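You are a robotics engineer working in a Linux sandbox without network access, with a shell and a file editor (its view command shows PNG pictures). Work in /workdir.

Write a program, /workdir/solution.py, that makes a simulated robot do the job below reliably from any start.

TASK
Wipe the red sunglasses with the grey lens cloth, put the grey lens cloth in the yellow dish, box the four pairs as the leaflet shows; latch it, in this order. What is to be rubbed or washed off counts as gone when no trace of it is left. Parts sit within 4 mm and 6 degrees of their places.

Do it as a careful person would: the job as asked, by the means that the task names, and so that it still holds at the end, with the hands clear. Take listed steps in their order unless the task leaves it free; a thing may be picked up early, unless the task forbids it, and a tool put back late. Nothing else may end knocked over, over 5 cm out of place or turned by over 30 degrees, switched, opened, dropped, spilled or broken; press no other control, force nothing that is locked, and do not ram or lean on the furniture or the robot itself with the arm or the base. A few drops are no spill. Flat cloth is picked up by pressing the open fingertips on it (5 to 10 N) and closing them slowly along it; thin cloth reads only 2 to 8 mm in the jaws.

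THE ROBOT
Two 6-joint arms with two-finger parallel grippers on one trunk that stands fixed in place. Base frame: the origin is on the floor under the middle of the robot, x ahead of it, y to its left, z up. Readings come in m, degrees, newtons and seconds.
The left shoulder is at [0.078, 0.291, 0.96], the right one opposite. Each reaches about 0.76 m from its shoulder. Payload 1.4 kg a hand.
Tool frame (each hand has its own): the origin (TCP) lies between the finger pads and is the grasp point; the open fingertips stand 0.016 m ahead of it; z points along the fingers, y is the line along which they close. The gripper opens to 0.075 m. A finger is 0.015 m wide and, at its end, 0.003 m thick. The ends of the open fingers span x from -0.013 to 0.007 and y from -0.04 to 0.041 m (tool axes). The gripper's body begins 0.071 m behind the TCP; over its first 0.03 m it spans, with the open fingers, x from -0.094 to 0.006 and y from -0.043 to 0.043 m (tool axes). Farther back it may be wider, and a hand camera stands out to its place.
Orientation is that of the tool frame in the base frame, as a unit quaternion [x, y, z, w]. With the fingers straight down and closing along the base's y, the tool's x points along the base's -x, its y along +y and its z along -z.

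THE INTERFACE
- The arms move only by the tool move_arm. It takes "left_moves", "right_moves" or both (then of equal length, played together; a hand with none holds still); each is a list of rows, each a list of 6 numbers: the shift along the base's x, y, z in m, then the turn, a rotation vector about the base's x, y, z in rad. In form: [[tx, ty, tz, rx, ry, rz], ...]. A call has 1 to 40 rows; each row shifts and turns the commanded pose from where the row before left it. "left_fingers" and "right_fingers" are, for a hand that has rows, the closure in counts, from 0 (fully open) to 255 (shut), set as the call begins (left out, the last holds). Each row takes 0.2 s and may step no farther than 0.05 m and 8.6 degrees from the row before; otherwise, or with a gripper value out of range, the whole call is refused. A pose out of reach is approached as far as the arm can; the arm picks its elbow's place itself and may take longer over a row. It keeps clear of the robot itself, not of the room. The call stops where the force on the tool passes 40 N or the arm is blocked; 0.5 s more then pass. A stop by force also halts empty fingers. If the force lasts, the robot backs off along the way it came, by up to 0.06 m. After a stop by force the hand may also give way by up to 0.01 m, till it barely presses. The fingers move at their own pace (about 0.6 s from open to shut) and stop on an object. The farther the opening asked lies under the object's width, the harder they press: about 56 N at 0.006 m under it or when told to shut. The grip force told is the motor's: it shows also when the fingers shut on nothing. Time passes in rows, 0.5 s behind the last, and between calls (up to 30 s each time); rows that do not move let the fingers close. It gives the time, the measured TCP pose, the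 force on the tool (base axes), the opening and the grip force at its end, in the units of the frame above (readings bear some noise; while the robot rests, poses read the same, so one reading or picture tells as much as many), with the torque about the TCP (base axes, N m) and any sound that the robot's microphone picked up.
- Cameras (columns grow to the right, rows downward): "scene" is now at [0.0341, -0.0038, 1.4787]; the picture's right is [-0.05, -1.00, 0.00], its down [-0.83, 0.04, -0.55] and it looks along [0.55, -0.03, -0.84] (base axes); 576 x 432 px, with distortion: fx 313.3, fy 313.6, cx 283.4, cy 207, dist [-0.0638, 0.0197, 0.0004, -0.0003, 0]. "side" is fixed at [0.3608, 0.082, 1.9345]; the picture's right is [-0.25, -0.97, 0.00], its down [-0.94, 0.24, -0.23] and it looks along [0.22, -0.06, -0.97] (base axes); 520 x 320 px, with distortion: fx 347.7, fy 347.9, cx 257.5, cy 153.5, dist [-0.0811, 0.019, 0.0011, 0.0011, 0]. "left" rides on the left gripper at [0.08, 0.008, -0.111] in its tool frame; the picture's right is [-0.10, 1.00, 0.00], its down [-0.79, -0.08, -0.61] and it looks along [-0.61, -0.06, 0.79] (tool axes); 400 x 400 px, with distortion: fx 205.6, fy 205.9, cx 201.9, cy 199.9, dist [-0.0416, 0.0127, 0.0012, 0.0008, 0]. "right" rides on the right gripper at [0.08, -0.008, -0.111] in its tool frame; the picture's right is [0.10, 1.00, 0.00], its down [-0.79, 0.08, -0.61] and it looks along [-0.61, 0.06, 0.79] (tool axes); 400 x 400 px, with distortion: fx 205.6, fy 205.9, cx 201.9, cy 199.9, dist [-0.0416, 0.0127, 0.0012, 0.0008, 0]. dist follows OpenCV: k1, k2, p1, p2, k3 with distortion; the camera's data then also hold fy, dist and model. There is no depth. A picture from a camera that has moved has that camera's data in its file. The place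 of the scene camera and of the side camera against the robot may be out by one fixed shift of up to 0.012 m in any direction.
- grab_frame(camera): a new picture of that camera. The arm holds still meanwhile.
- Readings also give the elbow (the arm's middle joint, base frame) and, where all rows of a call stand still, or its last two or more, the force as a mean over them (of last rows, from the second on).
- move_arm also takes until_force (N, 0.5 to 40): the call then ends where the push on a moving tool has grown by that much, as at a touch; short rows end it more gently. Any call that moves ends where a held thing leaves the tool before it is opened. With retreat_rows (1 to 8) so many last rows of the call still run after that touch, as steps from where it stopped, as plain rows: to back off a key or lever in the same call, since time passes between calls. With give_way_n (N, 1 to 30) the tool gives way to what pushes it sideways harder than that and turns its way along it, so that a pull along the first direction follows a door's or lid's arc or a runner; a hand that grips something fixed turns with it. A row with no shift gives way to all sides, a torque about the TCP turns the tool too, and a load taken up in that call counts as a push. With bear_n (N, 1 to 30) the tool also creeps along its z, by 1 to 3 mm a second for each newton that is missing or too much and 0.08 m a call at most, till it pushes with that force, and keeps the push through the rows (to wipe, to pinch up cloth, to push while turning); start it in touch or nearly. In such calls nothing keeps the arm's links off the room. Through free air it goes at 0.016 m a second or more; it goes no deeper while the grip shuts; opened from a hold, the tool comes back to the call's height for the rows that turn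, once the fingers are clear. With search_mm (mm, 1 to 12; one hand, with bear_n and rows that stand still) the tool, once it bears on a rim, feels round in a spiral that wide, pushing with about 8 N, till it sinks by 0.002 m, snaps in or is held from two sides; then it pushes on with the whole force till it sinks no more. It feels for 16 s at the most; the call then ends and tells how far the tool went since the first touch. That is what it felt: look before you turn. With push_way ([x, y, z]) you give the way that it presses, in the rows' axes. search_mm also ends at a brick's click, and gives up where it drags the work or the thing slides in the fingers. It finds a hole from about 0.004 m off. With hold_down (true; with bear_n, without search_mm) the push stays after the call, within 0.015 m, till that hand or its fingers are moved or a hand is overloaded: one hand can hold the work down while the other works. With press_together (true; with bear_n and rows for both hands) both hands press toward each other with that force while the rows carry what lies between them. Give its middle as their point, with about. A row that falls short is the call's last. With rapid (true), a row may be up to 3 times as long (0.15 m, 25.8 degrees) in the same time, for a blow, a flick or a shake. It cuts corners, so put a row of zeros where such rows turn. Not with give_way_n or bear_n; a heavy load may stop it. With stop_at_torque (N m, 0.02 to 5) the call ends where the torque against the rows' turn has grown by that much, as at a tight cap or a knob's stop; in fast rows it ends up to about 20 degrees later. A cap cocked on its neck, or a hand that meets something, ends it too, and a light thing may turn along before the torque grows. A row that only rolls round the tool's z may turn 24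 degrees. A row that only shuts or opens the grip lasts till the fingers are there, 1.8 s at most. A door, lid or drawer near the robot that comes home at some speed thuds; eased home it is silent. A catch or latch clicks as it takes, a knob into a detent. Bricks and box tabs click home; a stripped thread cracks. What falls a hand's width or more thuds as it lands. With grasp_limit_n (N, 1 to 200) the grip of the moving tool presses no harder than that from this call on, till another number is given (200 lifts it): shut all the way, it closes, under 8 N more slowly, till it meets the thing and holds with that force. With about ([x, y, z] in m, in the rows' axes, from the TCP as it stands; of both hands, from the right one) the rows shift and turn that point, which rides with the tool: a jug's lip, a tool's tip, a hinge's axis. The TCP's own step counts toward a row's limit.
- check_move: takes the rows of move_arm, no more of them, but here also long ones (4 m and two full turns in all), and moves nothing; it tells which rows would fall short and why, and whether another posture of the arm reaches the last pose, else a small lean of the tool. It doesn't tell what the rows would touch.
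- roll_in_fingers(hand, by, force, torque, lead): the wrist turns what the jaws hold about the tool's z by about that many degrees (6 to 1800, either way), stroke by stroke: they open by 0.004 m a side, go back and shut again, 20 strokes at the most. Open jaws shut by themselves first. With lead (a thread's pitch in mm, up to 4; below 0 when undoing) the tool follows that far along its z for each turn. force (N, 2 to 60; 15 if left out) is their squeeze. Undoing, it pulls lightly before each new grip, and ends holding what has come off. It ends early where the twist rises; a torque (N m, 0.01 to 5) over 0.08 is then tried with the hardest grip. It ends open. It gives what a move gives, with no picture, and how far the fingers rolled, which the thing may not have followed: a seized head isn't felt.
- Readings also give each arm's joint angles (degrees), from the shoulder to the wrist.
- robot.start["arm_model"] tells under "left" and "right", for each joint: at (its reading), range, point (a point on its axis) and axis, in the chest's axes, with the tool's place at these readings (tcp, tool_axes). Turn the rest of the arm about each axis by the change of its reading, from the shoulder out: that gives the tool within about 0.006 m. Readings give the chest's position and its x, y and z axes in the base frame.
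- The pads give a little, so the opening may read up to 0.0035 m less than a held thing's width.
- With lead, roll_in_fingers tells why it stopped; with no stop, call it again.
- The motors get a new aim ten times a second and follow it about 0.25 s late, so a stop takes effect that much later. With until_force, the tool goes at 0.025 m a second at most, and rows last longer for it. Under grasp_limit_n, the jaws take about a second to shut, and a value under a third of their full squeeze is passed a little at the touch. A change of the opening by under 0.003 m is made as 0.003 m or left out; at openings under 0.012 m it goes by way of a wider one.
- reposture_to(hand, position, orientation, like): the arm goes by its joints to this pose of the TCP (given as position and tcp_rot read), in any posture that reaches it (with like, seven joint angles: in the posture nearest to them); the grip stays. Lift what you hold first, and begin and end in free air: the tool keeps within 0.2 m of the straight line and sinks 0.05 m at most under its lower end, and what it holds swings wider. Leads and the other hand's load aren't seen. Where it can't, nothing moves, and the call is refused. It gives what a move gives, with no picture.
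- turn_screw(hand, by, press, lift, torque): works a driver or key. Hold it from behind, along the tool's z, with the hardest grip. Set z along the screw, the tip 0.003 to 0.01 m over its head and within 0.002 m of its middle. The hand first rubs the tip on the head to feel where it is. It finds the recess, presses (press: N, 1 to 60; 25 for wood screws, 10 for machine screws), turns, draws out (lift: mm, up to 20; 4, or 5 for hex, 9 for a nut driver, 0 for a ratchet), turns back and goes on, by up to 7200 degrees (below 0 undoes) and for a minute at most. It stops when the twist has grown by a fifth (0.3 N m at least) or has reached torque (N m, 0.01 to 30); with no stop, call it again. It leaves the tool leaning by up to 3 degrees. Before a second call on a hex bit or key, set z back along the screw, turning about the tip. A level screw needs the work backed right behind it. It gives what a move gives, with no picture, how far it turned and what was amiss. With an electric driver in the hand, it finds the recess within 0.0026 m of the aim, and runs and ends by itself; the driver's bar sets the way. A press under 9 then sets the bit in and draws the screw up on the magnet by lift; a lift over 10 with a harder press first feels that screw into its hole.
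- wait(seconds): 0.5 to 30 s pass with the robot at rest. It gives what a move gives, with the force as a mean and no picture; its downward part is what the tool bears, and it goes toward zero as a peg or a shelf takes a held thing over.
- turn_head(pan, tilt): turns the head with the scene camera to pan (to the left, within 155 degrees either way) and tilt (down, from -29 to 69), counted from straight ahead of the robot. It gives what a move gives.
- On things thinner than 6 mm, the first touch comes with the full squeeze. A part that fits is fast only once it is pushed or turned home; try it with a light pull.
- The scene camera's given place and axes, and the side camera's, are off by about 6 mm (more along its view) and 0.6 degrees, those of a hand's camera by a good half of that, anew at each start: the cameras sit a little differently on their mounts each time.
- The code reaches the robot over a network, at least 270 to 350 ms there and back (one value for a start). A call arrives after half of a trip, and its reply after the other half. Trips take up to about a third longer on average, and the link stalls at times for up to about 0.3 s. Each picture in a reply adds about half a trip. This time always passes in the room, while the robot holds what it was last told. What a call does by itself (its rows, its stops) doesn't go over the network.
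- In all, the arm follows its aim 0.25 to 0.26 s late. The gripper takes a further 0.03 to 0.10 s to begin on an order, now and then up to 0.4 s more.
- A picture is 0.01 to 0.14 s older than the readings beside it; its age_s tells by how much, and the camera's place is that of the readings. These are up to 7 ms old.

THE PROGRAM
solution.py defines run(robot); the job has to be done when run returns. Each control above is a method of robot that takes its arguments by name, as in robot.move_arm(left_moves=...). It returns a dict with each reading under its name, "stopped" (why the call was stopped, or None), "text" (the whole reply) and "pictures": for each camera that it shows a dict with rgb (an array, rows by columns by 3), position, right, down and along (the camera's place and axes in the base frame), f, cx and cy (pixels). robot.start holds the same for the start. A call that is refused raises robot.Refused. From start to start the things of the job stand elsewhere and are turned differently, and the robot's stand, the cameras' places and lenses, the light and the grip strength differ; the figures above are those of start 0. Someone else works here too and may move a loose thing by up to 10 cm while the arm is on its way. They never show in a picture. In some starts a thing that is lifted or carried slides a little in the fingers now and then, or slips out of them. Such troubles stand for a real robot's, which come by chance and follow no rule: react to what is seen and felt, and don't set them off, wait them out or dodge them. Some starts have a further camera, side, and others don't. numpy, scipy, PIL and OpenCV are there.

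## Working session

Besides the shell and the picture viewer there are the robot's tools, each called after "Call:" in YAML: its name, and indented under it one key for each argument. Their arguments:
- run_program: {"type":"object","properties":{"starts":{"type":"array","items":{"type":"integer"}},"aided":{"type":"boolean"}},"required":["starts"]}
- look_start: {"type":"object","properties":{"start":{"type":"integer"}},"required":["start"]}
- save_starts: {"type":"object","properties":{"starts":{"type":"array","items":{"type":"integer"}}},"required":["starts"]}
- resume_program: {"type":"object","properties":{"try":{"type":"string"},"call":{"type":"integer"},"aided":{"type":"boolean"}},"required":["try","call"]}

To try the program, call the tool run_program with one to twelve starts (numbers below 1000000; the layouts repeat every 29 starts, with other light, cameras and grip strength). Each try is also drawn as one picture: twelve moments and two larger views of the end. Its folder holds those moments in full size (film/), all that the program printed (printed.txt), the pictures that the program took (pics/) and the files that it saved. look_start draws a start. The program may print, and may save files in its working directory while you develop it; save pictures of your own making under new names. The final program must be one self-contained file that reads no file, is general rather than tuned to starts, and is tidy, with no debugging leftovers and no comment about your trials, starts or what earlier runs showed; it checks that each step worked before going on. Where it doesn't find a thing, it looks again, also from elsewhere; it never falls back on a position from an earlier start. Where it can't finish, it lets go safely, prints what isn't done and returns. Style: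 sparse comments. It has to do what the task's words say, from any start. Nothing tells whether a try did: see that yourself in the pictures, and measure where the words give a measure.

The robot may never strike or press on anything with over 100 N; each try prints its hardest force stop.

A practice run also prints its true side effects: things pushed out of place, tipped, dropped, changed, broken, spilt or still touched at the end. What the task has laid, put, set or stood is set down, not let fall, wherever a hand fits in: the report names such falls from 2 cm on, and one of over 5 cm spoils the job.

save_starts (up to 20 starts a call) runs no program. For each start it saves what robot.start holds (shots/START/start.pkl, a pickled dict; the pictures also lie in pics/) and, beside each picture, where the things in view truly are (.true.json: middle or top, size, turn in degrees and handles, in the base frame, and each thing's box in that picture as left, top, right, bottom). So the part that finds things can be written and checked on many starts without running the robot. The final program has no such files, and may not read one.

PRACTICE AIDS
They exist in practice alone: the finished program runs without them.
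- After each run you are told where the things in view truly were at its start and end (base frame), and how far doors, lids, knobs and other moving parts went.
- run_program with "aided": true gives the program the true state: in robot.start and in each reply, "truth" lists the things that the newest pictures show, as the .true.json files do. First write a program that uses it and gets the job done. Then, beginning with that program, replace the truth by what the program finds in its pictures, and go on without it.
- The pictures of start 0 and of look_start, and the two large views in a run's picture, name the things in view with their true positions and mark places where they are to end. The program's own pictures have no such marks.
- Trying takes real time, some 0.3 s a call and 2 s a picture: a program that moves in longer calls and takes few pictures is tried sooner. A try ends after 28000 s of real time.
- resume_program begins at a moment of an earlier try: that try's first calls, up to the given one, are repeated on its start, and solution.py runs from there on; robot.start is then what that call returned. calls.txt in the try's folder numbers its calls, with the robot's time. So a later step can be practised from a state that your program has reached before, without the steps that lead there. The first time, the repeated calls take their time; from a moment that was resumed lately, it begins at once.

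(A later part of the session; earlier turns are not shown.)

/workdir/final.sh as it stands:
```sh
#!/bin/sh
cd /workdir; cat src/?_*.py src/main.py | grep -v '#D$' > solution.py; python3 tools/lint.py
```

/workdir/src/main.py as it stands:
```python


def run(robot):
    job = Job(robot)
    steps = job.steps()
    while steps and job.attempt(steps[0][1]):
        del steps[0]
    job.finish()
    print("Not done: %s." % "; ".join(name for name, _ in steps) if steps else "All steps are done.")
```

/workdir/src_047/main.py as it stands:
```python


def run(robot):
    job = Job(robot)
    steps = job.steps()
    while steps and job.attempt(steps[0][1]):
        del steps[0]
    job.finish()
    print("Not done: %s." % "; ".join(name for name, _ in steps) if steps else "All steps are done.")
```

```bash
cd /workdir && cat src/a_arm.py src/dev.py
```

```text
from contextlib import suppress
from functools import partial
from itertools import product

import cv2
import numpy as np
from scipy import ndimage
from scipy.optimize import least_squares  #D
from scipy.spatial.transform import Rotation

UP = np.array([0.0, 0.0, 1.0])
JOINTS = [0, 1, 3, 4, 5, 6]
OPEN, EMPTY = 0.075, 0.0006
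READY = np.radians([20, 40, 80, 40, 90, 0])
WRIST = np.array([-0.0445, 0.0, -0.168])
STIFFNESS = np.array([80.0, 80.0, 80.0, 10.0, 10.0, 10.0])
SCATTER = np.radians([0.1, 0.13, 0.3, 0.16, 0.11, 0.25])
PLAY = np.radians([0.17, 0.13, 0.03, 0.05, 0.09, 0.06])
STRETCHES = np.radians([76, 68, 58, 46])


class Failed(Exception):
    pass


def rot(v):
    return cv2.Rodrigues(np.asarray(v, float))[0]


def rotvec(R):
    return Rotation.from_matrix(R[:3, :3]).as_rotvec()


def pose(p=(0, 0, 0), R=None):
    T = np.eye(4)
    T[:3, 3] = p
    if R is not None:
        T[:3, :3] = R[:3, :3]
    return T


def shift(x=0.0, y=0.0, z=0.0):
    return pose((x, y, z))


def turn(axis, degrees):
    return pose(R=rot(np.eye(3)["xyz".index(axis)] * np.radians(degrees)))


def inv(T):
    return pose(-T[:3, :3].T @ T[:3, 3], T[:3, :3].T)


def apply(T, points):
    return np.asarray(points, float) @ T[:3, :3].T + T[:3, 3]


def hand(p, yaw=0.0, pitch=0.0, spin=0.0):
    """Fingers down, leaned by pitch toward the heading yaw, then spun about their own axis."""
    return pose(p) @ turn("z", yaw) @ turn("y", -pitch) @ turn("z", spin) @ turn("y", 180)


def blend(A, B, s):
    return pose(A[:3, 3] + s * (B[:3, 3] - A[:3, 3]), rot(s * rotvec(B[:3, :3] @ A[:3, :3].T)) @ A[:3, :3])


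def gap(A, B):
    """Shift and rotation vector that lead from pose A to pose B."""
    return np.r_[B[:3, 3] - A[:3, 3], rotvec(B[:3, :3] @ A[:3, :3].T)]


def norm(v):
    return float(np.linalg.norm(v))


def displaced(T, error):
    return pose(T[:3, 3] + error[:3], rot(error[3:6]) @ T[:3, :3])


def weights(T, point):
    """Turns a small gap of the pose T into the miss of one of its points, with height and turn counting less."""
    lever = np.cross(np.eye(3), T[:3, :3] @ point).T
    return np.diag([1, 1, 0.6, 0.04, 0.04, 0.04]) @ np.block([[np.eye(3), lever], [np.zeros((3, 3)), np.eye(3)]])


class Arm:
    """One arm, commanded through its joints so that their friction can be led."""

    def __init__(self, robot, side):
        self.robot, self.side, self.sign = robot, side, 1 if side == "left" else -1
        self.other, self.mount, self.held, self.adrift = None, None, None, False
        model = robot.start["arm_model"][side]
        chest = pose(robot.start["chest position"], np.array(robot.start["chest axes"]).T)
        self.points = apply(chest, model["point"])[JOINTS]
        axes = (np.array(model["axis"]) @ chest[:3, :3].T)[JOINTS]
        self.axes = axes / np.linalg.norm(axes, axis=1)[:, None]
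        self.zero = np.radians(model["at"])[JOINTS]
        self.limits = np.radians(model["range"])[JOINTS]
        self.limits[2, 0] = np.radians(18)
        self.tool = chest @ pose(model["tcp"], Rotation.from_matrix(np.array(model["tool_axes"]).T).as_matrix())
        self.band = np.radians([[-0.52, -1.6, -1.5, -1.4, -1.05, -0.85], [0.55, 1.2, 0.8, 1.4, 1.05, 0.85]])
        self.way, self.extra = np.zeros(6), np.zeros((2, 6))
        self.command, self.q = self.motors(robot.start)
        self.q_command = self.ik(self.command, self.q)[0]
        self.read(robot.start)
        self.flaw = np.zeros(self.flaws(self.q).shape[1])

    def chain(self, q):
        T, points, axes = np.eye(4), [], []
        for p, a, angle in zip(self.points, self.axes, q - self.zero):
            points.append(apply(T, p))
            axes.append(T[:3, :3] @ a)
            R = rot(a * angle)
            T = T @ pose(p - R @ p, R)
        return T @ self.tool, np.array(points), np.array(axes)

    def fk(self, q):
        return self.chain(q)[0]

    def jacobian(self, q):
        T, points, axes = self.chain(q)
        return T, np.r_[np.cross(axes, T[:3, 3] - points).T, axes.T]

    def ik(self, goal, q, margin=0.0):
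        weight = np.array([1, 1, 1, 0.1, 0.1, 0.1])
        for _ in range(50):
            T, J = self.jacobian(q)
            e, J = gap(T, goal) * weight, J * weight[:, None]
            if norm(e) < 2e-5:
                break
            step = np.linalg.solve(J.T @ J + 1e-5 * np.eye(6), J.T @ e)
            q = np.clip(q + step * min(1, 0.3 / np.abs(step).max()), self.limits[:, 0] + margin, self.limits[:, 1] - margin)
        return q, norm(e)

    def flaws(self, q):
        """How each unknown error of the arm, of unit spread, moves the true tool off the read one."""
        T, J = self.jacobian(q)
        columns = [J * [0.015, 0.015, 0.02, 0.035, 0.035, 0.035], J * 0.006 * np.sin(2 * q), J * 0.006 * np.cos(2 * q)]
        for frame, length, angle in ((pose(self.points[0]), 0.006, 0.02), (T, 0.002, 0.008)):
            axes = frame[:3, :3]
            columns += [length * np.r_[axes, np.zeros((3, 3))], angle * np.r_[np.cross(axes.T, T[:3, 3] - frame[:3, 3]).T, axes]]
        columns += [np.eye(6)[:, [0, 1, 5]] * [0.014, 0.014, 0.02] * max(0, bend - q[2]) for bend in STRETCHES]
        return np.concatenate(columns, axis=1)

    def placed(self, q):
        return displaced(self.fk(q), self.flaws(q) @ self.flaw)

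    @property
    def tcp(self):
        return self.placed(self.q)

    def solve(self, goal, q):
        """Joint readings at which the true tool is at the goal."""
        error = self.flaws(q) @ self.flaw
        for share in (1, 0.5, 0.5, 0):
            q, miss = self.ik(displaced(goal, -error), q, 0.05)
            error += share * (self.flaws(q) @ self.flaw - error)
        return q, miss

    def reaches(self, goal, elbow=45):
        q, miss = self.solve(goal, READY)
        return miss < 0.001 and q[2] > np.radians(elbow) and (np.abs(q[[3, 5]]) < np.radians([78, 112])).all()

    def bulge(self, q):
        """Rim of the wrist motor's housing, in the tool frame."""
        T, points, _ = self.chain(q)
        out = unit(apply(inv(T), points[4]) - WRIST)
        angle = np.linspace(0, 2 * np.pi, 20)[:, None]
        return WRIST + 0.093 * out + 0.032 * (np.cos(angle) * UP + np.sin(angle) * np.cross(out, UP))

    def motors(self, reply):
        read = pose(reply[self.side + "_position"], Rotation.from_quat(reply[self.side + "_tcp_rot"]).as_matrix())
        q = np.radians(reply[self.side + "_joint angles"])[JOINTS]
        T, J = self.jacobian(q)
        weight = np.array([8, 8, 8, 0.6, 0.6, 0.6])
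        J = J * weight[:, None]
        return read, q + np.linalg.solve(J.T @ J + np.eye(6), J.T @ (gap(T, read) * weight))

    def read(self, reply):
        """The links trail their motors by the play of the gears."""
        q = self.motors(reply)[1]
        low, high = self.band * self.drag(q)
        pull = (2 * (self.q_command - q) - low - high) / (high - low - 2 * PLAY)
        self.q = q - PLAY * np.clip(np.clip((q - self.q) / PLAY, 2 * pull - 1, 2 * pull + 1), -1, 1)
        self.force = np.array(reply[self.side + "_contact_force"])  #D
        self.width = reply[self.side + "_grip_width"]

    def send(self, commands, hold=0, width=None, **options):
        rows = []
        for q in commands:
            goal = self.fk(q)
            step = gap(self.command, goal)
            n = int(max(norm(step[:3]) / 0.048, norm(step[3:]) / 0.145)) + 1
            rows += [(step / n).tolist()] * n
            self.command, self.q_command = goal, q
        rows += [[0.0] * 6] * hold
        if width is not None:
            options[self.side + "_fingers"] = int(round(255 * (1 - width / OPEN)))
        for i in range(0, len(rows), 40):
            reply = self.robot.move_arm(**{self.side + "_moves": rows[i:i + 40]}, **options)
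            self.read(reply)
            self.other.read(reply)
            if reply["stopped"] or "out of reach" in reply["text"]:
                self.command, self.q_command, self.way = self.fk(self.q), self.q, np.zeros(6)
                self.adrift = self.other.adrift = True
                raise Failed(reply["stopped"] or "the %s arm fell short" % self.side)
            if any(arm.held and arm.width < EMPTY for arm in (self, self.other)):
                raise Failed("a hand has lost what it held")

    def resync(self):
        """Finds the command again after a stop, from where the joints rest when led both ways."""
        middle, lags = self.q, []
        for q in (middle + 0.04, middle - 0.04, middle + 0.04):
            self.follow(np.linspace(self.q, q, 4)[1:], learn=False)
            lags.append(self.q - q)
        P('resync', self.side, np.degrees(lags).round(2))  #D
        self.q_command = self.q_command + np.mean(lags[1:], axis=0)
        self.command, self.adrift = self.fk(self.q_command), False

    def drag(self, q):
        """Friction of each joint as a share of its band; the shoulder's grows with the reach."""
        _, points, axes = self.chain(q)
        lever = abs(np.cross(axes[1], points[2:].mean(0) - points[1])[2])
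        return np.array([1, 0.19 + 3.1 * lever, 1, 1, 1, 1])

    def follow(self, path, hold=3, learn=True, **options):
        commands, last = [], self.q
        lead, run = self.q_command - self.q, np.zeros(6)
        for q in path:
            moving = np.abs(q - last) > np.radians(0.08)
            way = np.where(moving, np.sign(q - last), self.way)
            turned = way != self.way
            run = np.where(turned, 0, run) + np.abs(q - last) * moving
            edge = np.where(way > 0, self.band[1], self.band[0]) * self.drag(q)
            lead = np.where(turned | (run > np.radians(2)), 0.95 * edge, lead)
            self.way, last = way, np.where(moving, q, last)
            commands.append(np.clip(last + lead, self.limits[:, 0] + 0.02, self.limits[:, 1] - 0.02))
        self.send(commands, hold, **options)
        self.extra[:] = 0
        if learn and hold:
            for j in np.flatnonzero(run > np.radians(1)):
                k = int(self.way[j] > 0)
                lag = self.way[j] * np.clip(self.way[j] * (self.q_command[j] - self.q[j]), 0.002, 0.05)
                self.band[k, j] += 0.2 * (lag / self.drag(self.q)[j] - self.band[k, j])
            self.note_lag(self.way * (run > np.radians(1)) * [0.2, 0.1, 0.7, 0.1, 0.1, 0.1])

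    def edges(self):
        """The leads at which the joints begin to turn, down and up, in the present posture."""
        return self.band * self.drag(self.q) + self.extra

    def note_lag(self, way):
        low, high = self.edges()
        excess = np.abs(way) * (self.q_command - self.q - np.where(way > 0, high, low))
        self.extra = np.clip(self.extra + excess * np.where([way < 0, way > 0], 1, [0.5, 0, 0.6, 0.3, 0.5, 0]), -0.035, 0.035)

    def plan(self, goals, speed):
        path, start, q = [], self.tcp, self.q
        for goal in goals:
            step = gap(start, goal)
            n = int(max(norm(step[:3]), 0.22 * norm(step[3:])) / (0.2 * speed)) + 1
            for s in np.arange(1, n + 1) / n:
                q, miss = self.solve(blend(start, goal, s), q)
                path.append(q)
            start = goal
            if miss > max(0.003, 0.1 * speed):
                raise Failed("the %s hand can't reach %s" % (self.side, goal[:3, 3].round(2)))
        return path

    def go(self, *goals, within=None, speed=0.15, **options):
        self.follow(self.plan(goals, speed), **options)
        if within:
            self.settle(goals[-1], within)

    def creep(self, goal, point=(0, 0, 0), speed=0.04, learn=True):
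        """A short, exact move of a point of the tool. Each joint that turns adds scatter, so as few turn as will do."""
        start, step, weight = self.q, np.zeros(6), weights(goal, point)
        for _ in range(2):
            T = self.placed(start + step)
            J = weight @ np.array([gap(T, self.placed(start + step + bit)) for bit in 0.001 * np.eye(6)]).T / 0.001
            wanted = weight @ gap(T, goal) + J @ step
            steps = [free * np.linalg.lstsq(J * free, wanted, rcond=1e-6)[0] for free in np.array(list(product((0, 1), repeat=6)))]
            step = min(steps, key=lambda s: norm(J @ s - wanted) ** 2 + norm(J * (SCATTER * (s != 0) + 0.02 * np.abs(s))) ** 2)
        low, high = self.edges()
        middle, half = (low + high) / 2, (high - low) / 2
        room, self.way = np.maximum(half - 0.015, 0), np.sign(step)
        stiction = 1 + 0.2 * np.exp(-np.abs(step) / 0.015)
        lead = middle + np.where(step, self.way * half * stiction, np.clip(self.q_command - start - middle, -room, room))
        self.send(start + lead + np.linspace(0, step, int(norm(gap(self.tcp, goal)[:3]) / (0.2 * speed)) + 2)[1:], 2)
        P('      creep', np.degrees(step).round(2), np.degrees(self.q - start - step).round(2), mm(weight @ gap(goal, self.tcp)))  #D
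        if learn:
            self.note_lag(0.5 * np.where(np.abs(self.q - start) > 0.005, np.sign(self.q - start), self.way))

    def lifted(self, goal, height):
        """The pose from which the shoulder alone lowers the tool onto the goal."""
        way = self.jacobian(self.q)[1][:, 1]
        return displaced(goal, way * height / way[2])

    def settle(self, goal, within, point=(0, 0, 0), slack=0.0):
        """Creeps till the point is at its goal, or up to slack higher or lower; tells whether it was there already."""
        for k in range(7):
            aim = self.lifted(goal, np.clip(apply(self.tcp, point)[2] - apply(goal, point)[2], -slack, slack))
            error = weights(aim, point) @ gap(aim, self.tcp)
            if norm(error[:3]) < within * (1 + k / 8) and norm(error[3:]) < 0.002:
                break
            self.creep(aim if abs(error[2]) < within / 2 else goal, point)
        return k == 0

    def grip(self, width, hold=3, **options):
        self.send([], hold, width, **options)

    def load(self, force):
        """Joint lead that makes the tool push with this force."""
        return self.jacobian(self.q)[1][:3].T @ np.asarray(force, float) / STIFFNESS

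    def push(self, force, rows=4, hold=2, **options):
        lead = self.load(force)
        way = np.clip(lead / 0.01, -1, 1)
        goal = self.q + lead + np.abs(way) * np.where(way > 0, self.band[1], self.band[0]) * self.drag(self.q)
        self.way = np.zeros(6)
        self.send(np.linspace(self.q_command, goal, rows + 1)[1:], hold, **options)


import pickle, time, os, copy, traceback
np.set_printoptions(precision=4, suppress=True, linewidth=200)
_OUT = open('out.txt', 'w')
def P(*a): print(*a, file=_OUT, flush=True)
def mm(v): return (np.asarray(v) * 1000).round(1)
def err(A, B):
    e = gap(A, B); return '%s mm %s deg' % (mm(e[:3]), np.degrees(e[3:]).round(1))
class Spy:
    def __init__(s, r, n0=0):
        s.r = r; s.start = r.start; s.Refused = r.Refused; s.n = n0; s.log = [dict(r.start, n=n0, call='start')]; s.truth = {}; s.job = None
        s.see(r.start)
        if 'left_position' not in s.start: s.start = dict(s.start, **s.wait(seconds=0.5))
        if 'arm_model' not in s.start: s.start = dict(s.start, arm_model=pickle.load(open('/workdir/shots/0/start.pkl', 'rb'))['arm_model'])
    def see(s, r):
        for t in r.get('truth') or []: s.truth[t['name']] = dict(t, n=s.n)
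    def __getattr__(s, name):
        if name.startswith('_'): raise AttributeError(name)
        def f(**k):
            r = getattr(s.r, name)(**k); s.n += 1
            s.log.append(dict(r, n=s.n, call=name, args=k)); s.see(r)
            for c, p in (r.get('pictures') or {}).items():
                cv2.imwrite('p%04d_%s.png' % (s.n, c), p['rgb'][:, :, ::-1]); p['n'] = s.n
            ex = [l for l in r['text'].split('\n') if l and not l.startswith(('left_', 'right_', 'chest', 'head', 'clock')) and 'joints allow' not in l]
            if name != 'grab_frame' and (ex or r.get('stopped')): P('   !', s.n, name, r.get('stopped'), *ex)
            return r
        return f
    def __reduce__(s): return (int, ())
    def dump(s): pickle.dump(s.log, open('log.pkl', 'wb'))
class _Pk(pickle.Pickler):
    def persistent_id(s, o):
        if isinstance(o, type) and _G.get(o.__name__) is o and o.__module__ == _Pk.__module__: return o.__name__
class _Up(pickle.Unpickler):
    def persistent_load(s, n): return _G[n]
_G = globals()
def keep(spy, obj, name):
    _Pk(open('state_%s.pkl' % name, 'wb')).dump((spy.n, obj)); P('== state', name, 'call', spy.n)
def show(job, view, tag, pair=None):
    r = job.robot; s = 2; fit = view.fit
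    im = cv2.resize(np.clip(view.rgb, 0, 255).astype(np.uint8)[:, :, ::-1], None, fx=s, fy=s, interpolation=cv2.INTER_CUBIC)
    im = (255 * (im / 255.) ** .7).astype(np.uint8)
    for (u, v), g, sh in zip(view.project(fit.edges[:, :3]), fit.good, fit.shown):
        if sh: cv2.circle(im, (int((u + .5) * s), int((v + .5) * s)), 1, (0, 255, 0) if g else (255, 0, 255), -1)
    cv2.imwrite('f%04d_%s.jpg' % (r.n, tag + (pair.colour if tag == 'spot' else '')), im)
    o = '%d %s %d/%.2f' % (r.n, tag, fit.count, fit.share)
    if hasattr(fit, 'surprise'): o += ' box %d/%d' % fit.box + ' surprise %s %s box %s' % (mm(fit.surprise[:3]), np.degrees(fit.surprise[3:6]).round(1), job.scene.x[:4])
    if tag == 'scene' and view.doubt > .001: o += ' DOUBT %s %s' % (view.doubt, view.box_missed)
    if getattr(fit, 'tries', 1) > 1: o += ' TRIES %d' % fit.tries
    if pair:
        T = inv(job.scene.box) @ fit.pose
        o += ' %s rel box %s %s folds %s' % (pair.colour, mm(T[:3, 3]), np.degrees(rotvec(T)).round(1), np.degrees(fit.folds).round())
        o += ' | ' + truth(job, pair.colour)
    P(o)
def truth(job, c):
    t = job.robot.truth; g = t.get(c + ' sunglasses'); b = t.get('sunglasses box')
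    if not g or not b: return ''
    return 'TRUE(%d) %s yaw %.1f tilt %s folds %s' % (g['n'] - job.robot.n, mm(np.array(g['centre']) - b['centre'] + [0, 0, .016]), g['yaw'] + 90, g['tilt'], [(t.get('%s sunglasses %s temple' % (c, k)) or {}).get('now') for k in ('left', 'right')])
def resume(robot, path):
    n, job = _Up(open('/workdir/runs/' + path, 'rb')).load(); r = Spy(robot, n)
    job.robot = job.left.robot = job.right.robot = r
    return r, job
def lidtruth(job):
    t = job.robot.truth; n = job.robot.n
    return ' '.join('%s(%d) %s' % (k.split()[-1], t[k]['n'] - n, t[k].get('now', (t[k]['centre'], t[k].get('yaw'), t[k].get('tilt')))) for k in ('sunglasses box lid', 'brass clasp', 'sunglasses box', 'padded display board') if k in t)

def drive(robot, path=None, first=0, last=99, skip=()):
    r, J = resume(robot, path) if path else (Spy(robot), None)
    try:
        J = J or Job(r)
        for k, (name, step) in list(enumerate(J.steps()))[first:last]:
            if k in skip: continue
            if not J.attempt(step): P('NOT DONE', name); break
            keep(r, J, 'step%d' % (k + 1))
        else: P('ALL DONE')
        J.finish(); J.picture('scene')
    except Exception: P(traceback.format_exc())
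    finally: r.dump()
```

```bash
cd /workdir && cat src/b_view.py src/c_models.py src/d_scene.py
```

```text
class View:
    """A picture with its lens; poses passed in are those of a thing in the camera's frame."""

    def __init__(self, picture):
        axes = np.array([picture["right"], picture["down"], picture["along"]]).T
        self.pose = pose(picture["position"], Rotation.from_matrix(axes).as_matrix())
        self.focal = np.array([picture["f"], picture.get("fy", picture["f"])])
        self.centre = np.array([picture["cx"], picture["cy"]])
        self.dist = np.array(picture.get("dist", np.zeros(5)), float)
        self.rgb = cv2.GaussianBlur(np.asarray(picture["rgb"], np.float32), (0, 0), 0.6)
        self.free = np.ones(self.rgb.shape[:2], np.float32)

    def project(self, points):
        depth = np.maximum(points[..., 2], 0.01)
        x, y = np.clip(points[..., 0] / depth, -2, 2), np.clip(points[..., 1] / depth, -2, 2)
        k1, k2, p1, p2, k3 = self.dist
        r = x * x + y * y
        s = 1 + r * (k1 + r * (k2 + r * k3))
        bent = np.stack([x * s + 2 * p1 * x * y + p2 * (r + 2 * x * x), y * s + p1 * (r + 2 * y * y) + 2 * p2 * x * y], -1)
        return bent * self.focal + self.centre

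    def rays(self, pixels):
        flat = ((np.asarray(pixels, float) - self.centre) / self.focal).reshape(-1, 1, 2)
        flat = cv2.undistortPoints(flat, np.eye(3), self.dist)[:, 0]
        return np.c_[flat, np.ones(len(flat))]

    def on_plane(self, pixels, height):
        rays = self.rays(pixels) @ self.pose[:3, :3].T
        return self.pose[:3, 3] + rays * (height - self.pose[2, 3]) / rays[:, 2:]


def sample(image, pixels):
    flat = np.asarray(pixels, np.float32).reshape(-1, pixels.shape[-2], 2)
    values = cv2.remap(image, flat[..., 0], flat[..., 1], cv2.INTER_LINEAR)
    return values.reshape(pixels.shape[:-1] + image.shape[2:])


def unit(v):
    return v / (np.linalg.norm(v, axis=-1, keepdims=True) + 1e-12)


def nudge(v):
    return pose(v[:3], rot(v[3:6]))


def flat(v):
    return shift(*v[:3]) @ pose(R=rot(UP * v[3]))


def strip(a, b, inward, tone, count):
    """Rows of point, direction, inward direction and colour weights along a straight edge."""
    a, b = np.array(a, float), np.array(b, float)
    s = (np.arange(count)[:, None] + 0.8) / (count + 0.6)
    return np.c_[a + s * (b - a), np.tile(np.r_[unit(b - a), inward, tone], (count, 1))]


def moved(T, edges):
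    return np.c_[apply(T, edges[:, :3]), edges[:, 3:6] @ T[:3, :3].T, edges[:, 6:9] @ T[:3, :3].T, edges[:, 9:]]


def in_sight(points, eye, blocks):
    way = eye - points
    t = (blocks.reshape(1, -1, 2, 3) - (points + 0.0005 * unit(way))[:, None, None]) / (way[:, None, None] + 1e-12)
    enter, leave = t.min(2).max(-1), t.max(2).min(-1)
    return ~((enter < leave) & (leave > 0) & (enter < 1)).any(1)


def find_edges(view, edges, reach, masked=True):
    """Searches across each edge for the step up into its colour."""
    at = view.project(edges[:, :3])
    along = unit(view.project(edges[:, :3] + 0.001 * edges[:, 3:6]) - at)
    normal = np.c_[-along[:, 1], along[:, 0]]
    normal *= np.sign(((view.project(edges[:, :3] + 0.001 * edges[:, 6:9]) - at) * normal).sum(1))[:, None]
    offsets = np.arange(-reach - 1.5, reach + 1.6, 0.5)
    pixels = at[:, None] + offsets[:, None] * normal[:, None]
    level = (sample(view.rgb, pixels) * edges[:, None, 9:12]).sum(-1)
    free = sample(view.free if masked else np.ones_like(view.free), pixels) > 0.99
    step, offsets = (level[:, 4:] - level[:, :-4]) * (free[:, 4:] & free[:, :-4]), offsets[2:-2]
    peaks = step[:, 1:-1] * ((step[:, 1:-1] >= step[:, :-2]) & (step[:, 1:-1] >= step[:, 2:]))
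    k = 1 + (peaks * (1 - 0.4 * (offsets[1:-1] / reach) ** 2)).argmax(1)
    a, b, c = (step[np.arange(len(k)), k + i] for i in (-1, 0, 1))
    offset = offsets[k] + 0.25 * (a - c) / np.minimum(a - 2 * b + c, -1e-6)
    shown = free[:, free.shape[1] // 2] & (edges[:, 2] > 0.02)
    found = shown & (b > 5) & (b >= np.maximum(a, c)) & (np.minimum(a, c) > 0)
    return shown, found, at + offset[:, None] * normal, normal


class Fit:
    """Robust fit of the numbers that place a model's edges, under a Gaussian prior."""

    def __init__(self, view, model, mean, cov, reaches, start=None, visible=None, masked=True):
        x, info = np.array(mean if start is None else start, float), np.linalg.inv(cov)
        for reach in reaches:
            edges = model(x)
            shown, found, target, normal = find_edges(view, edges, reach, masked)
            if visible:
                shown &= visible(x)
            found &= shown

            def misfit(x):
                return ((view.project(model(x)[found, :3]) - target[found]) * normal[found]).sum(1)

            r = misfit(x)
            J = np.array([(misfit(x + 1e-5 * e) - r) / 1e-5 for e in np.eye(len(x))]).T
            step = np.zeros(len(x))
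            for scale in np.geomspace(reach / 2, reach / 4, 6):
                weighted = J.T / (1 + ((r + J @ step) / scale) ** 2) ** 2
                step = -np.linalg.solve(weighted @ J + info, weighted @ r + info @ (x - mean))
            x = x + step
        self.x, self.cov, self.shown = x, np.linalg.inv(weighted @ J + info), shown
        self.good = found.copy()
        self.good[found] = np.abs(r + J @ step) < 1
        self.count, self.share = self.good.sum(), self.good.sum() / max(shown.sum(), 1)


def likeliest(view, model, mean, cov, shown):
    """A start for a fit: draws from the prior, bred toward the most contrast along the edges."""
    edges = model(mean)
    shown = shown & (sample(view.free, view.project(edges[:, :3])) > 0.5) & (edges[:, 2] > 0.02)
    if not shown.any():
        return mean
    edges, root = edges[shown], np.linalg.cholesky(cov)
    at = view.project(edges[:, :3])
    inward = unit(view.project(edges[:, :3] + 0.001 * edges[:, 6:9]) - at)
    J = np.array([(view.project(model(mean + 0.01 * e)[shown, :3]) - at) / 0.01 for e in root.T])
    random = np.random.default_rng(0)
    draws = np.r_[np.zeros((1, len(mean))), random.normal(size=(3000, len(mean)))]
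    for blur in (4, 3, 2, 1.5):
        image = cv2.GaussianBlur(view.rgb, (0, 0), blur)
        pixels = at + np.tensordot(draws, J, 1)
        step = ((sample(image, pixels + blur * inward) - sample(image, pixels - blur * inward)) * edges[:, 9:]).sum(-1)
        score = (np.clip(step / 20, -0.3, 1) * sample(view.free, pixels)).sum(1) - 0.1 * (draws ** 2).sum(1)
        best = draws[np.argsort(-score)[:40]]
        a, b, c = best[random.integers(40, size=(3, 800))]
        draws = np.r_[best, a + 0.5 * (b - c)]
    return mean + root @ best[0]


TONES = {"red": (1, -1, 0), "white": (1, 0.3, -0.3), "orange": (0.8, 0.2, -1), "green": (-1, 1.3, -0.3),
         "brown": (0.9, 0, -1), "brass": (-0.8, 0, -0.4), "pale": (0, 0, 1), "dark": (-0.25, -0.35, -0.4)}
HUES = {"red": (1.0, -0.05), "orange": (0.53, -0.85), "green": (-0.75, -0.66)}
SLOTS = {"red": -0.069, "white": -0.023, "orange": 0.023, "green": 0.069}
BOX_X, BOX_Y, BOX_TOP, BOX_FLOOR, BOX_INSIDE = 0.0962, 0.088, 0.031, 0.006, 0.082
LID_PIVOT, CLASP_PIVOT, SHUT_TOP = shift(0.098, 0, 0.032), shift(-0.0974, 0, 0.0402), 0.059
BOARD_X, BOARD_Y, BOARD_THICK = 0.1034, 0.45, 0.005
FINGER_BACK = np.array([[7.1, 2.2, 12.4], [7.9, 6.6, -15.3], [8.6, 13.9, -35.1], [8.2, 20.4, -49.6], [8.8, 21.4, -53.9]]) / 1000
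FINGER_FIN = np.array([[-2.7, 0, 15.7], [-15.9, 0, 1.9], [-26.5, 0, -14.9], [-41.1, 0, -37.7]]) / 1000
SHAPES = {
    "red": dict(rim=(41.3, 22.8, 30.7, 20.9, 3.3, -0.8, 2.9, 0.2), wrap=(-8.4, 0.6, 4.2, 0.5), gauge=(1.6, 0.4),
                bridge=(-8.5, 31.6, 34.2, 2.2), temple=(6.6, 76.8, 30.6, 98.0, -1.3, -2.6, 133.2, -5.4, -26.3)),
    "white": dict(rim=(41.4, 22.2, 30.2, 21.2, 3.4, -0.6, 3.2, 0.7), wrap=(-8.9, 2.8, 2.8, 0.5), gauge=(1.5, 0.6),
                  bridge=(-8.4, 32.0, 33.8, 2.4), temple=(6.6, 76.8, 30.6, 98.0, -1.3, -2.6, 133.2, -5.4, -26.3)),
    "orange": dict(rim=(35.4, 22.2, 25.6, 20.6, 2.4, -1.4, 3.5, 0.2), wrap=(-6.4, 2.8, 1.2, 0.4), gauge=(1.7, 0.4),
                   bridge=(-6.3, 32.3, 32.3, 2.0), temple=(4.6, 65.4, 30.9, 98.6, -1.1, -2.7, 129.8, -5.2, -25.5)),
    "green": dict(rim=(41.2, 22.1, 30.6, 20.2, 3.4, -2.3, 4.5, 1.0), wrap=(-8.7, 1.2, 3.8, 0.6), gauge=(1.5, 0.5),
                  bridge=(-8.0, 31.5, 40.4, 1.9), temple=(6.6, 76.8, 30.6, 98.0, -1.3, -2.6, 133.2, -5.4, -26.3)),
}


def finger_edges(width):
    edges = []
    for s in (-1, 1):
        back, fin = ((line + [0, width / 2, 0]) * [1, s, 1] for line in (FINGER_BACK, FINGER_FIN))
        edges += [strip(a, b, [0, -s, 0], TONES["dark"], n) for a, b, n in zip(back, back[1:], (10, 8, 8, 4))]
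        edges += [strip(a, b, [0, s, 0], TONES["dark"], n) for a, b, n in zip(fin, fin[1:], (4, 10, 8))]
        edges.append(strip(back[0] - [0, s * 0.0014, 0], back[0] - [0, s * 0.0008, 0], -UP, TONES["dark"], 3))
    return np.concatenate(edges)


def box_edges():
    X, Y, top, floor = BOX_X, BOX_Y, BOX_TOP, BOX_FLOOR
    brown, edges = TONES["brown"], []
    for s in (-1, 1):
        inside, outside = s * BOX_INSIDE, s * Y
        for colour, x in SLOTS.items():
            tone = TONES["pale" if colour == "white" else colour]
            edges += [strip([x + 0.005 + s * 0.011, -0.04, floor], [x + 0.005 + s * 0.011, 0.04, floor], [-s, 0, 0], tone, 10),
                      strip([x - 0.006, s * 0.04, floor], [x + 0.016, s * 0.04, floor], [0, -s, 0], tone, 4),
                      strip([x - 0.014, outside, top], [x + 0.014, outside, top], [0, -s, 0], tone, 5),
                      strip([x - 0.014, inside, 0.01], [x + 0.014, inside, 0.01], UP, tone, 3)]
            for end in (x - 0.014, x + 0.014):
                inward = [np.sign(x - end), 0, 0]
                edges += [strip([end, outside, top], [end, inside, top], inward, tone, 2),
                          strip([end, inside, 0.03], [end, inside, 0.014], inward, tone, 3)]
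        edges += [strip([s * 0.0927, -0.08, top], [s * 0.0927, 0.08, top], [s, 0, 0], brown, 12),
                  strip([-0.088, outside, 0.0005], [0.088, outside, 0.0005], UP, brown, 12)]
    edges.append(strip([-X, -0.08, 0.0007], [-X, 0.08, 0.0007], UP, brown, 16))
    return np.concatenate(edges)


def board_edges(eye):
    X, Y, pale = BOARD_X, BOARD_Y, TONES["pale"]
    low = -BOARD_THICK if eye[0] < -X else 0
    edges = [strip([-X, -Y, low], [-X, Y, low], [1, 0, 0], pale, 70)]
    for s in (-1, 1):
        edges += [strip([X, s * 0.1, 0], [X, s * Y, 0], [-1, 0, 0], pale, 25),
                  strip([-X, s * Y, 0], [X, s * Y, 0], [0, -s, 0], pale, 12)]
    return np.concatenate(edges)


def shut_edges(eye):
    """The outline of the shut box as seen from the eye."""
    half, middle, axes = np.array([BOX_X, BOX_Y, SHUT_TOP / 2]), UP * SHUT_TOP / 2, np.eye(3)
    facing = {(i, s): s * (eye - middle)[i] > half[i] for i in range(3) for s in (-1, 1)}
    edges = []
    for (i, s), seen in facing.items():
        for (j, t), also in facing.items():
            if i != j and seen and not also:
                centre, span = middle + half * (s * axes[i] + t * axes[j]), 0.9 * half * axes[3 - i - j]
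                edges.append(strip(centre - span, centre + span, -t * axes[j], TONES["brown"], int(200 * norm(span))))
    return np.concatenate(edges)


def clasp_edges(angle):
    brass = TONES["brass"]
    edges = [strip([-0.002, y, -0.002], [-0.003, y, -0.026], [0, -np.sign(y), 0], brass, 8) for y in (-0.0128, 0.0128)]
    edges.append(strip([-0.005, -0.011, -0.03], [-0.005, 0.011, -0.03], UP, brass, 8))
    return moved(CLASP_PIVOT @ turn("y", np.degrees(angle)), np.concatenate(edges))


BOX_EDGES = box_edges()
BOX_WALLS = np.array([[x - 0.002, -BOX_Y, 0, x + 0.002, BOX_Y, 0.0305] for x in (-0.0945, 0.0945)]
                     + [[-BOX_X, y - 0.002, 0, BOX_X, y + 0.002, 0.0305] for y in (-0.086, 0.086)]
                     + [[x - 0.001, -BOX_Y, 0, x + 0.001, BOX_Y, 0.029] for x in (-0.046, 0, 0.046)]
                     + [[0.1, -BOX_Y, 0.02, 0.13, BOX_Y, 0.2]])


class Scene:
    """Kalman filter over the box, the board under it and the errors of both arms."""

    def __init__(self, arms):
        self.arms, n = arms, len(arms[0].flaw)
        self.part = {arm.side: slice(7 + i * n, 7 + (i + 1) * n) for i, arm in enumerate(arms)}
        self.x, self.cov = np.zeros(7 + 2 * n), np.eye(7 + 2 * n)
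        self.shut = False

    def assume(self, indices, values, spreads):
        self.x[indices] = values
        self.cov[indices, :] = self.cov[:, indices] = 0
        self.cov[indices, indices] = np.square(spreads)

    @property
    def box(self):
        return flat(self.x[:4])

    @property
    def board(self):
        return flat(self.x[[4, 5, 2, 6]])

    def update(self, arm, view):
        """Takes in a picture of a hand's camera; the box is sought farther off if it isn't where it was."""
        for doubt in (0.0003, 0.004, 0.012):
            self.match(arm, view, doubt)
            if not view.box_missed:
                break

    def match(self, arm, view, doubt):
        prior, A = self.cov.copy(), np.zeros((13, len(self.x)))
        prior[[0, 1, 3], [0, 1, 3]] += np.square([doubt, doubt, 6 * doubt])
        A[:6, self.part[arm.side]] = arm.flaws(arm.q)
        A[6:, :7] = np.eye(7)
        unsteady = np.arange(-3 * len(STRETCHES), 0) + self.part[arm.side].stop
        prior[unsteady, unsteady] += A[:, unsteady].any(0) * (0.35 + 300 * doubt) ** 2
        mean, reading = A @ self.x, arm.fk(arm.q)
        cov = A @ prior @ A.T + np.diag([0.0004] * 3 + [0.002] * 3 + [1e-5] * 7) ** 2
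        board = board_edges(apply(inv(self.board), view.pose[:3, 3]))
        box = shut_edges(apply(inv(self.box), view.pose[:3, 3])) if self.shut else BOX_EDGES
        blocks = np.array([[-0.095, -0.086, 0.002, 0.095, 0.086, 0.057]]) if self.shut else BOX_WALLS

        def camera(x):
            return displaced(reading, x) @ arm.mount

        def world(x):
            return np.r_[moved(flat(x[6:10]), box), moved(flat(x[[10, 11, 8, 12]]), board)]

        def model(x):
            return moved(inv(camera(x)), world(x))

        def visible(x):
            T = inv(flat(x[6:10]))
            points, eye = apply(T, world(x)[:, :3]), apply(T, camera(x)[:3, 3])
            clear = in_sight(points, eye, blocks)
            clear[:len(box)] &= norm(eye[:2]) < max(0.24, 1.8 * eye[2])
            return clear

        start = likeliest(view, model, mean, cov, visible(mean))
        fit = Fit(view, model, mean, cov, (8, 5, 3, 2), start, visible)
        gain = prior @ A.T @ np.linalg.inv(cov)
        good, shown = fit.good[:len(box)].sum(), fit.shown[:len(box)].sum()
        view.box_seen = good >= 20 and good > (0.42 + 8 * doubt) * shown
        view.box_missed = shown >= 45 and not view.box_seen
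        if fit.count >= 15 and fit.share > 0.45 and not view.box_missed:
            self.x = self.x + gain @ (fit.x - mean)
            self.cov = prior - gain @ (cov - fit.cov) @ gain.T
            view.pose = camera(fit.x)
            for each in self.arms:
                each.flaw = self.x[self.part[each.side]]
        else:
            view.pose = camera(mean)
        fit.edges, fit.surprise, fit.box = model(fit.x), fit.x - mean, (good, shown)  #D
        view.fit, view.doubt = fit, doubt  #D

    def register(self, view):
        """Corrects the place of a fixed camera by the box and the board that it shows."""
        board = board_edges(apply(inv(self.board), view.pose[:3, 3]))
        edges = np.r_[moved(self.box, BOX_EDGES), moved(self.board, board)]
        shown = in_sight(apply(inv(self.box), edges[:, :3]), apply(inv(self.box), view.pose[:3, 3]), BOX_WALLS)
        mean, cov, given = np.zeros(6), np.diag([0.01, 0.01, 0.012, 0.01, 0.01, 0.01]) ** 2, view.pose

        def model(x):
            return moved(inv(given @ nudge(x)), edges[shown])

        fit = Fit(view, model, mean, cov, (4, 3, 2), likeliest(view, model, mean, cov, True))
        view.pose = given @ nudge(fit.x)
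        fit.edges = model(fit.x); view.fit = fit  #D


def mask(view, points):
    """Shuts out the part of the picture that these points, in the base frame, span."""
    points = apply(inv(view.pose), points)
    if (points[:, 2] > 0.02).all():
        cv2.fillConvexPoly(view.free, cv2.convexHull(np.round(view.project(points)).astype(np.int32)), 0)


def corners(block):
    return np.array([[x, y, z] for x in block[0::3] for y in block[1::3] for z in block[2::3]])


def mask_gripper(view, mount, width):
    T = inv(mount)
    body = np.array([[x, y, z] for x in (-0.09, 0.01) for y in (-0.062, 0.062) for z in (-0.056, -0.09)])
    parts = [body] + [(np.r_[FINGER_BACK, FINGER_FIN] + [0, width / 2, 0]) * [1, s, 1] for s in (-1, 1)]
    for points in parts:
        hull = cv2.convexHull(np.round(view.project(apply(T, points))).astype(np.int32))
        cv2.fillConvexPoly(view.free, hull, 0)
    view.free[int(view.project(apply(T, [0, 0, -0.085]))[1]):] = 0
    view.free = cv2.erode(view.free, np.ones((5, 5), np.uint8))


def fit_mount(pictures, arm):
    """The camera's true place on the gripper, from the outline of the open fingers in the mean of its pictures."""
    view = View(dict(pictures[-1], rgb=np.mean([picture["rgb"] for picture in pictures], axis=0)))
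    given, edges = inv(arm.fk(arm.q)) @ view.pose, finger_edges(arm.width)
    mean, cov = np.zeros(6), np.diag([0.0025, 0.0025, 0.004, 0.004, 0.004, 0.004]) ** 2

    def model(x):
        return moved(inv(given @ nudge(x)), edges)

    fit = Fit(view, model, mean, cov, (4, 3, 2), likeliest(view, model, mean, cov, True))
    P('mount', fit.count, mm((given @ nudge(fit.x))[:3, 3]))  #D
    if fit.share < 0.6:
        raise Failed("the %s camera doesn't show its fingers" % arm.side)
    return given @ nudge(fit.x)
```

```bash
cd /workdir && ./final.sh; ls runs | tail -30; cat tools/heldstat.py; grep -h " held " runs/04[89]_*/out.txt runs/05*/out.txt | awk '{print $3, $4, $5}' | sort -t/ -k2 -n | head -50
```

```text
undefined set() lines 1481 longest 142
045_start9
046_start0
046_start20
046_start21
046_start22
046_start23
046_start24
047_start14
047_start15
047_start18
047_start25
047_start26
047_start27
047_start28
047_start45
048_start14
048_start15
048_start25
048_start26
048_start39
049_start14
049_start25
049_start26
049_start39
049_start44
049_start48
051_start30
051_start31
051_start32
051_start33
import re,glob,sys,numpy as np
np.set_printoptions(suppress=True,linewidth=200)
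rows={}; v=lambda s:np.array(s.split(),float)
for f in sorted(sum((glob.glob('/workdir/runs/%s_*/out.txt'%p) for p in sys.argv[1:]),[])):
    L=open(f).read().split('\n'); first=False
    for i,l in enumerate(L):
        if 'state folded' in l: first=True
        m=re.match(r'(\d+) held (\d+)/(\S+)( TRIES 2)? (\w+) rel box \[(.*?)\] \[(.*?)\] folds \[(.*?)\] \| TRUE\(0\) \[(.*?)\] yaw (\S+) tilt (\S+)',l)
        if not m: continue
        p,r,fo,t=v(m[6]),v(m[7]),v(m[8]),v(m[9]); c=re.search(r'change \[(.*?)\] mm \[(.*?)\]',L[i+1])
        if not c: continue
        kind='open' if fo.max()<45 else 'first' if first else 'again'; first=False
        R=np.radians(r); e=p+np.cross(R,[0,0,23])+[0,0,23]-t
        s=1 if m[5] in('red','orange') else -1
        ch=-(v(c[1])+np.cross(np.radians(v(c[2])),np.array([0,0,23])-[-8,6*s,40]))
        if not m[4] or kind=='first': rows.setdefault((kind,m[5]),[]).append(np.r_[e,e-ch])
for c,L in sorted(rows.items()):
    L=np.array(L); rms=lambda a:np.sqrt((a**2).mean(0)).round(1)
    print(c,len(L),'fit mean',L[:,:3].mean(0).round(1),'rms',rms(L[:,:3]),' prior mean',L[:,3:].mean(0).round(1),'rms',rms(L[:,3:]),' half',rms((L[:,:3]+L[:,3:])/2))
31/0.38 green rel
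44/0.44 green rel
36/0.45 white rel
42/0.46 green rel
36/0.47 white rel
40/0.47 white rel
48/0.48 green rel
49/0.48 green rel
33/0.49 white rel
42/0.49 white rel
49/0.49 green rel
51/0.50 red rel
40/0.51 white rel
53/0.52 green rel
47/0.53 white rel
50/0.53 green rel
51/0.53 green rel
48/0.54 red rel
50/0.54 white rel
47/0.55 white rel
48/0.55 white rel
54/0.55 orange rel
51/0.56 white rel
54/0.56 orange rel
59/0.56 red rel
46/0.57 white rel
49/0.57 white rel
55/0.57 green rel
65/0.57 green rel
49/0.58 white rel
56/0.58 TRIES 2
57/0.58 TRIES 2
45/0.59 white rel
45/0.59 white rel
48/0.59 white rel
53/0.59 red rel
54/0.59 green rel
55/0.59 green rel
47/0.60 white rel
48/0.60 white rel
50/0.60 green rel
50/0.60 white rel
50/0.60 white rel
59/0.60 green rel
61/0.60 green rel
61/0.60 green rel
63/0.60 TRIES 2
46/0.61 white rel
49/0.61 white rel
50/0.61 orange rel
```

```bash
cd /workdir && grep -A1 " held .*TRIES" runs/04[89]_*/out.txt runs/05*/out.txt | cut -c1-230; grep -h " held " runs/04[89]_*/out.txt runs/05*/out.txt | wc -l; ls runs/051_start31 | head -20; ls -la runs/051_start31/log.pkl
```

```text
runs/048_start25/out.txt:139 held 63/0.60 TRIES 2 green rel box [ -19.6 -172.9   88.2] [-2.  -1.4  0.3] folds [84. 89.] | TRUE(0) [ -21. -169.  108.] yaw 0.0 tilt 0 folds [83.5, 88.5]
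runs/048_start25/out.txt-   in hand change [ 0.1  3.8 -3.3] mm [ 2.1  1.5 -0.3] deg
--
runs/048_start25/out.txt:225 held 54/0.75 TRIES 2 orange rel box [-19.6 169.   88.6] [-2.5 -4.4 -0.4] folds [84. 88.] | TRUE(0) [-22. 171. 110.] yaw 0.0 tilt 3 folds [83.4, 88.5]
runs/048_start25/out.txt-   in hand change [ 0.5 -0.1 -0.7] mm [2.6 4.5 0.7] deg
--
runs/048_start25/out.txt:391 held 65/0.69 TRIES 2 red rel box [-19.4 170.6  88.1] [ 0.5 -1.9  0. ] folds [84. 88.] | TRUE(0) [-21. 170. 112.] yaw 0.0 tilt 1 folds [83.5, 88.5]
runs/048_start25/out.txt-   in hand change [ 0.1 -0.3  0.5] mm [-0.4  2.3  0.1] deg
--
runs/048_start26/out.txt:91 held 65/0.86 TRIES 2 red rel box [-58.3 195.   59.2] [-1.  -2.8 -0.6] folds [ 2. -2.] | TRUE(0) [-59. 194.  83.] yaw 0.0 tilt 2 folds [0.0, 0.2]
runs/048_start26/out.txt-   in hand change [ 0.8 -0.7 -0.4] mm [0.6 3.  0.6] deg
--
runs/048_start26/out.txt:137 held 57/0.58 TRIES 2 green rel box [ -22.6 -174.6   88.9] [-2.3 -0.5  1.2] folds [83. 88.] | TRUE(0) [ -23. -172.  110.] yaw 1.0 tilt 1 folds [83.5, 88.5]
runs/048_start26/out.txt-   in hand change [ 0.7  3.5 -2.8] mm [ 2.2  1.  -1.1] deg
--
runs/048_start39/out.txt:259 held 57/0.65 TRIES 2 white rel box [ -25.4 -171.6   87.5] [4.9 2.  2.5] folds [81. 85.] | TRUE(0) [ -22. -173.  112.] yaw 0.0 tilt 2 folds [83.5, 88.5]
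runs/048_start39/out.txt-   in hand change [3.4 4.  1.8] mm [-5.  -1.8 -2.8] deg
--
runs/048_start39/out.txt:356 held 60/0.77 TRIES 2 white rel box [ -25.4 -169.5   90.5] [4.9 1.3 0.9] folds [81. 85.] | TRUE(0) [ -22. -171.  112.] yaw -2.0 tilt 3 folds [83.5, 88.5]
runs/048_start39/out.txt-   in hand change [ 3.5  2.7 -0.2] mm [-4.8 -1.  -1. ] deg
--
runs/049_start26/out.txt:334 held 56/0.58 TRIES 2 red rel box [-17.2 173.1  90.3] [-0.5 -2.7  0.2] folds [83. 88.] | TRUE(0) [-19. 174. 115.] yaw 0.0 tilt 3 folds [83.5, 88.5]
runs/049_start26/out.txt-   in hand change [-0.1  0.3  2.5] mm [0.5 2.4 0.2] deg
--
runs/049_start44/out.txt:355 held 55/0.67 TRIES 2 white rel box [ -22.4 -173.9   93.1] [-6.5  1.4 -0.9] folds [83. 88.] | TRUE(0) [ -22. -168.  112.] yaw -2.0 tilt 2 folds [83.4, 88.4]
runs/049_start44/out.txt-   in hand change [ 0.3  1.5 -3.3] mm [ 6.4 -1.   0.6] deg
--
runs/051_start31/out.txt:50 held 56/0.64 TRIES 2 white rel box [ -20.9 -167.6   86.3] [ 4.4 -0.1  0.3] folds [83. 88.] | TRUE(0) [ -21. -170.  112.] yaw 0.0 tilt 1 folds [83.5, 88.5]
runs/051_start31/out.txt-   in hand change [-0.1  1.5  2.9] mm [-4.8  0.3 -0.1] deg
171
calls.txt
f0009_scene.jpg
f0011_scene.jpg
f0013_scene.jpg
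f0013_spotgreen.jpg
f0013_spotorange.jpg
f0013_spotred.jpg
f0013_spotwhite.jpg
f0019_scene.jpg
f0021_scene.jpg
f0023_scene.jpg
f0023_spotgreen.jpg
f0023_spotwhite.jpg
f0026_near.jpg
f0026_scene.jpg
f0028_last.jpg
f0028_scene.jpg
f0034_held.jpg
f0034_scene.jpg
f0037_inspect.jpg
-rw-r--r-- 1 agent agent 34166919 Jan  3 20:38 runs/051_start31/log.pkl
```

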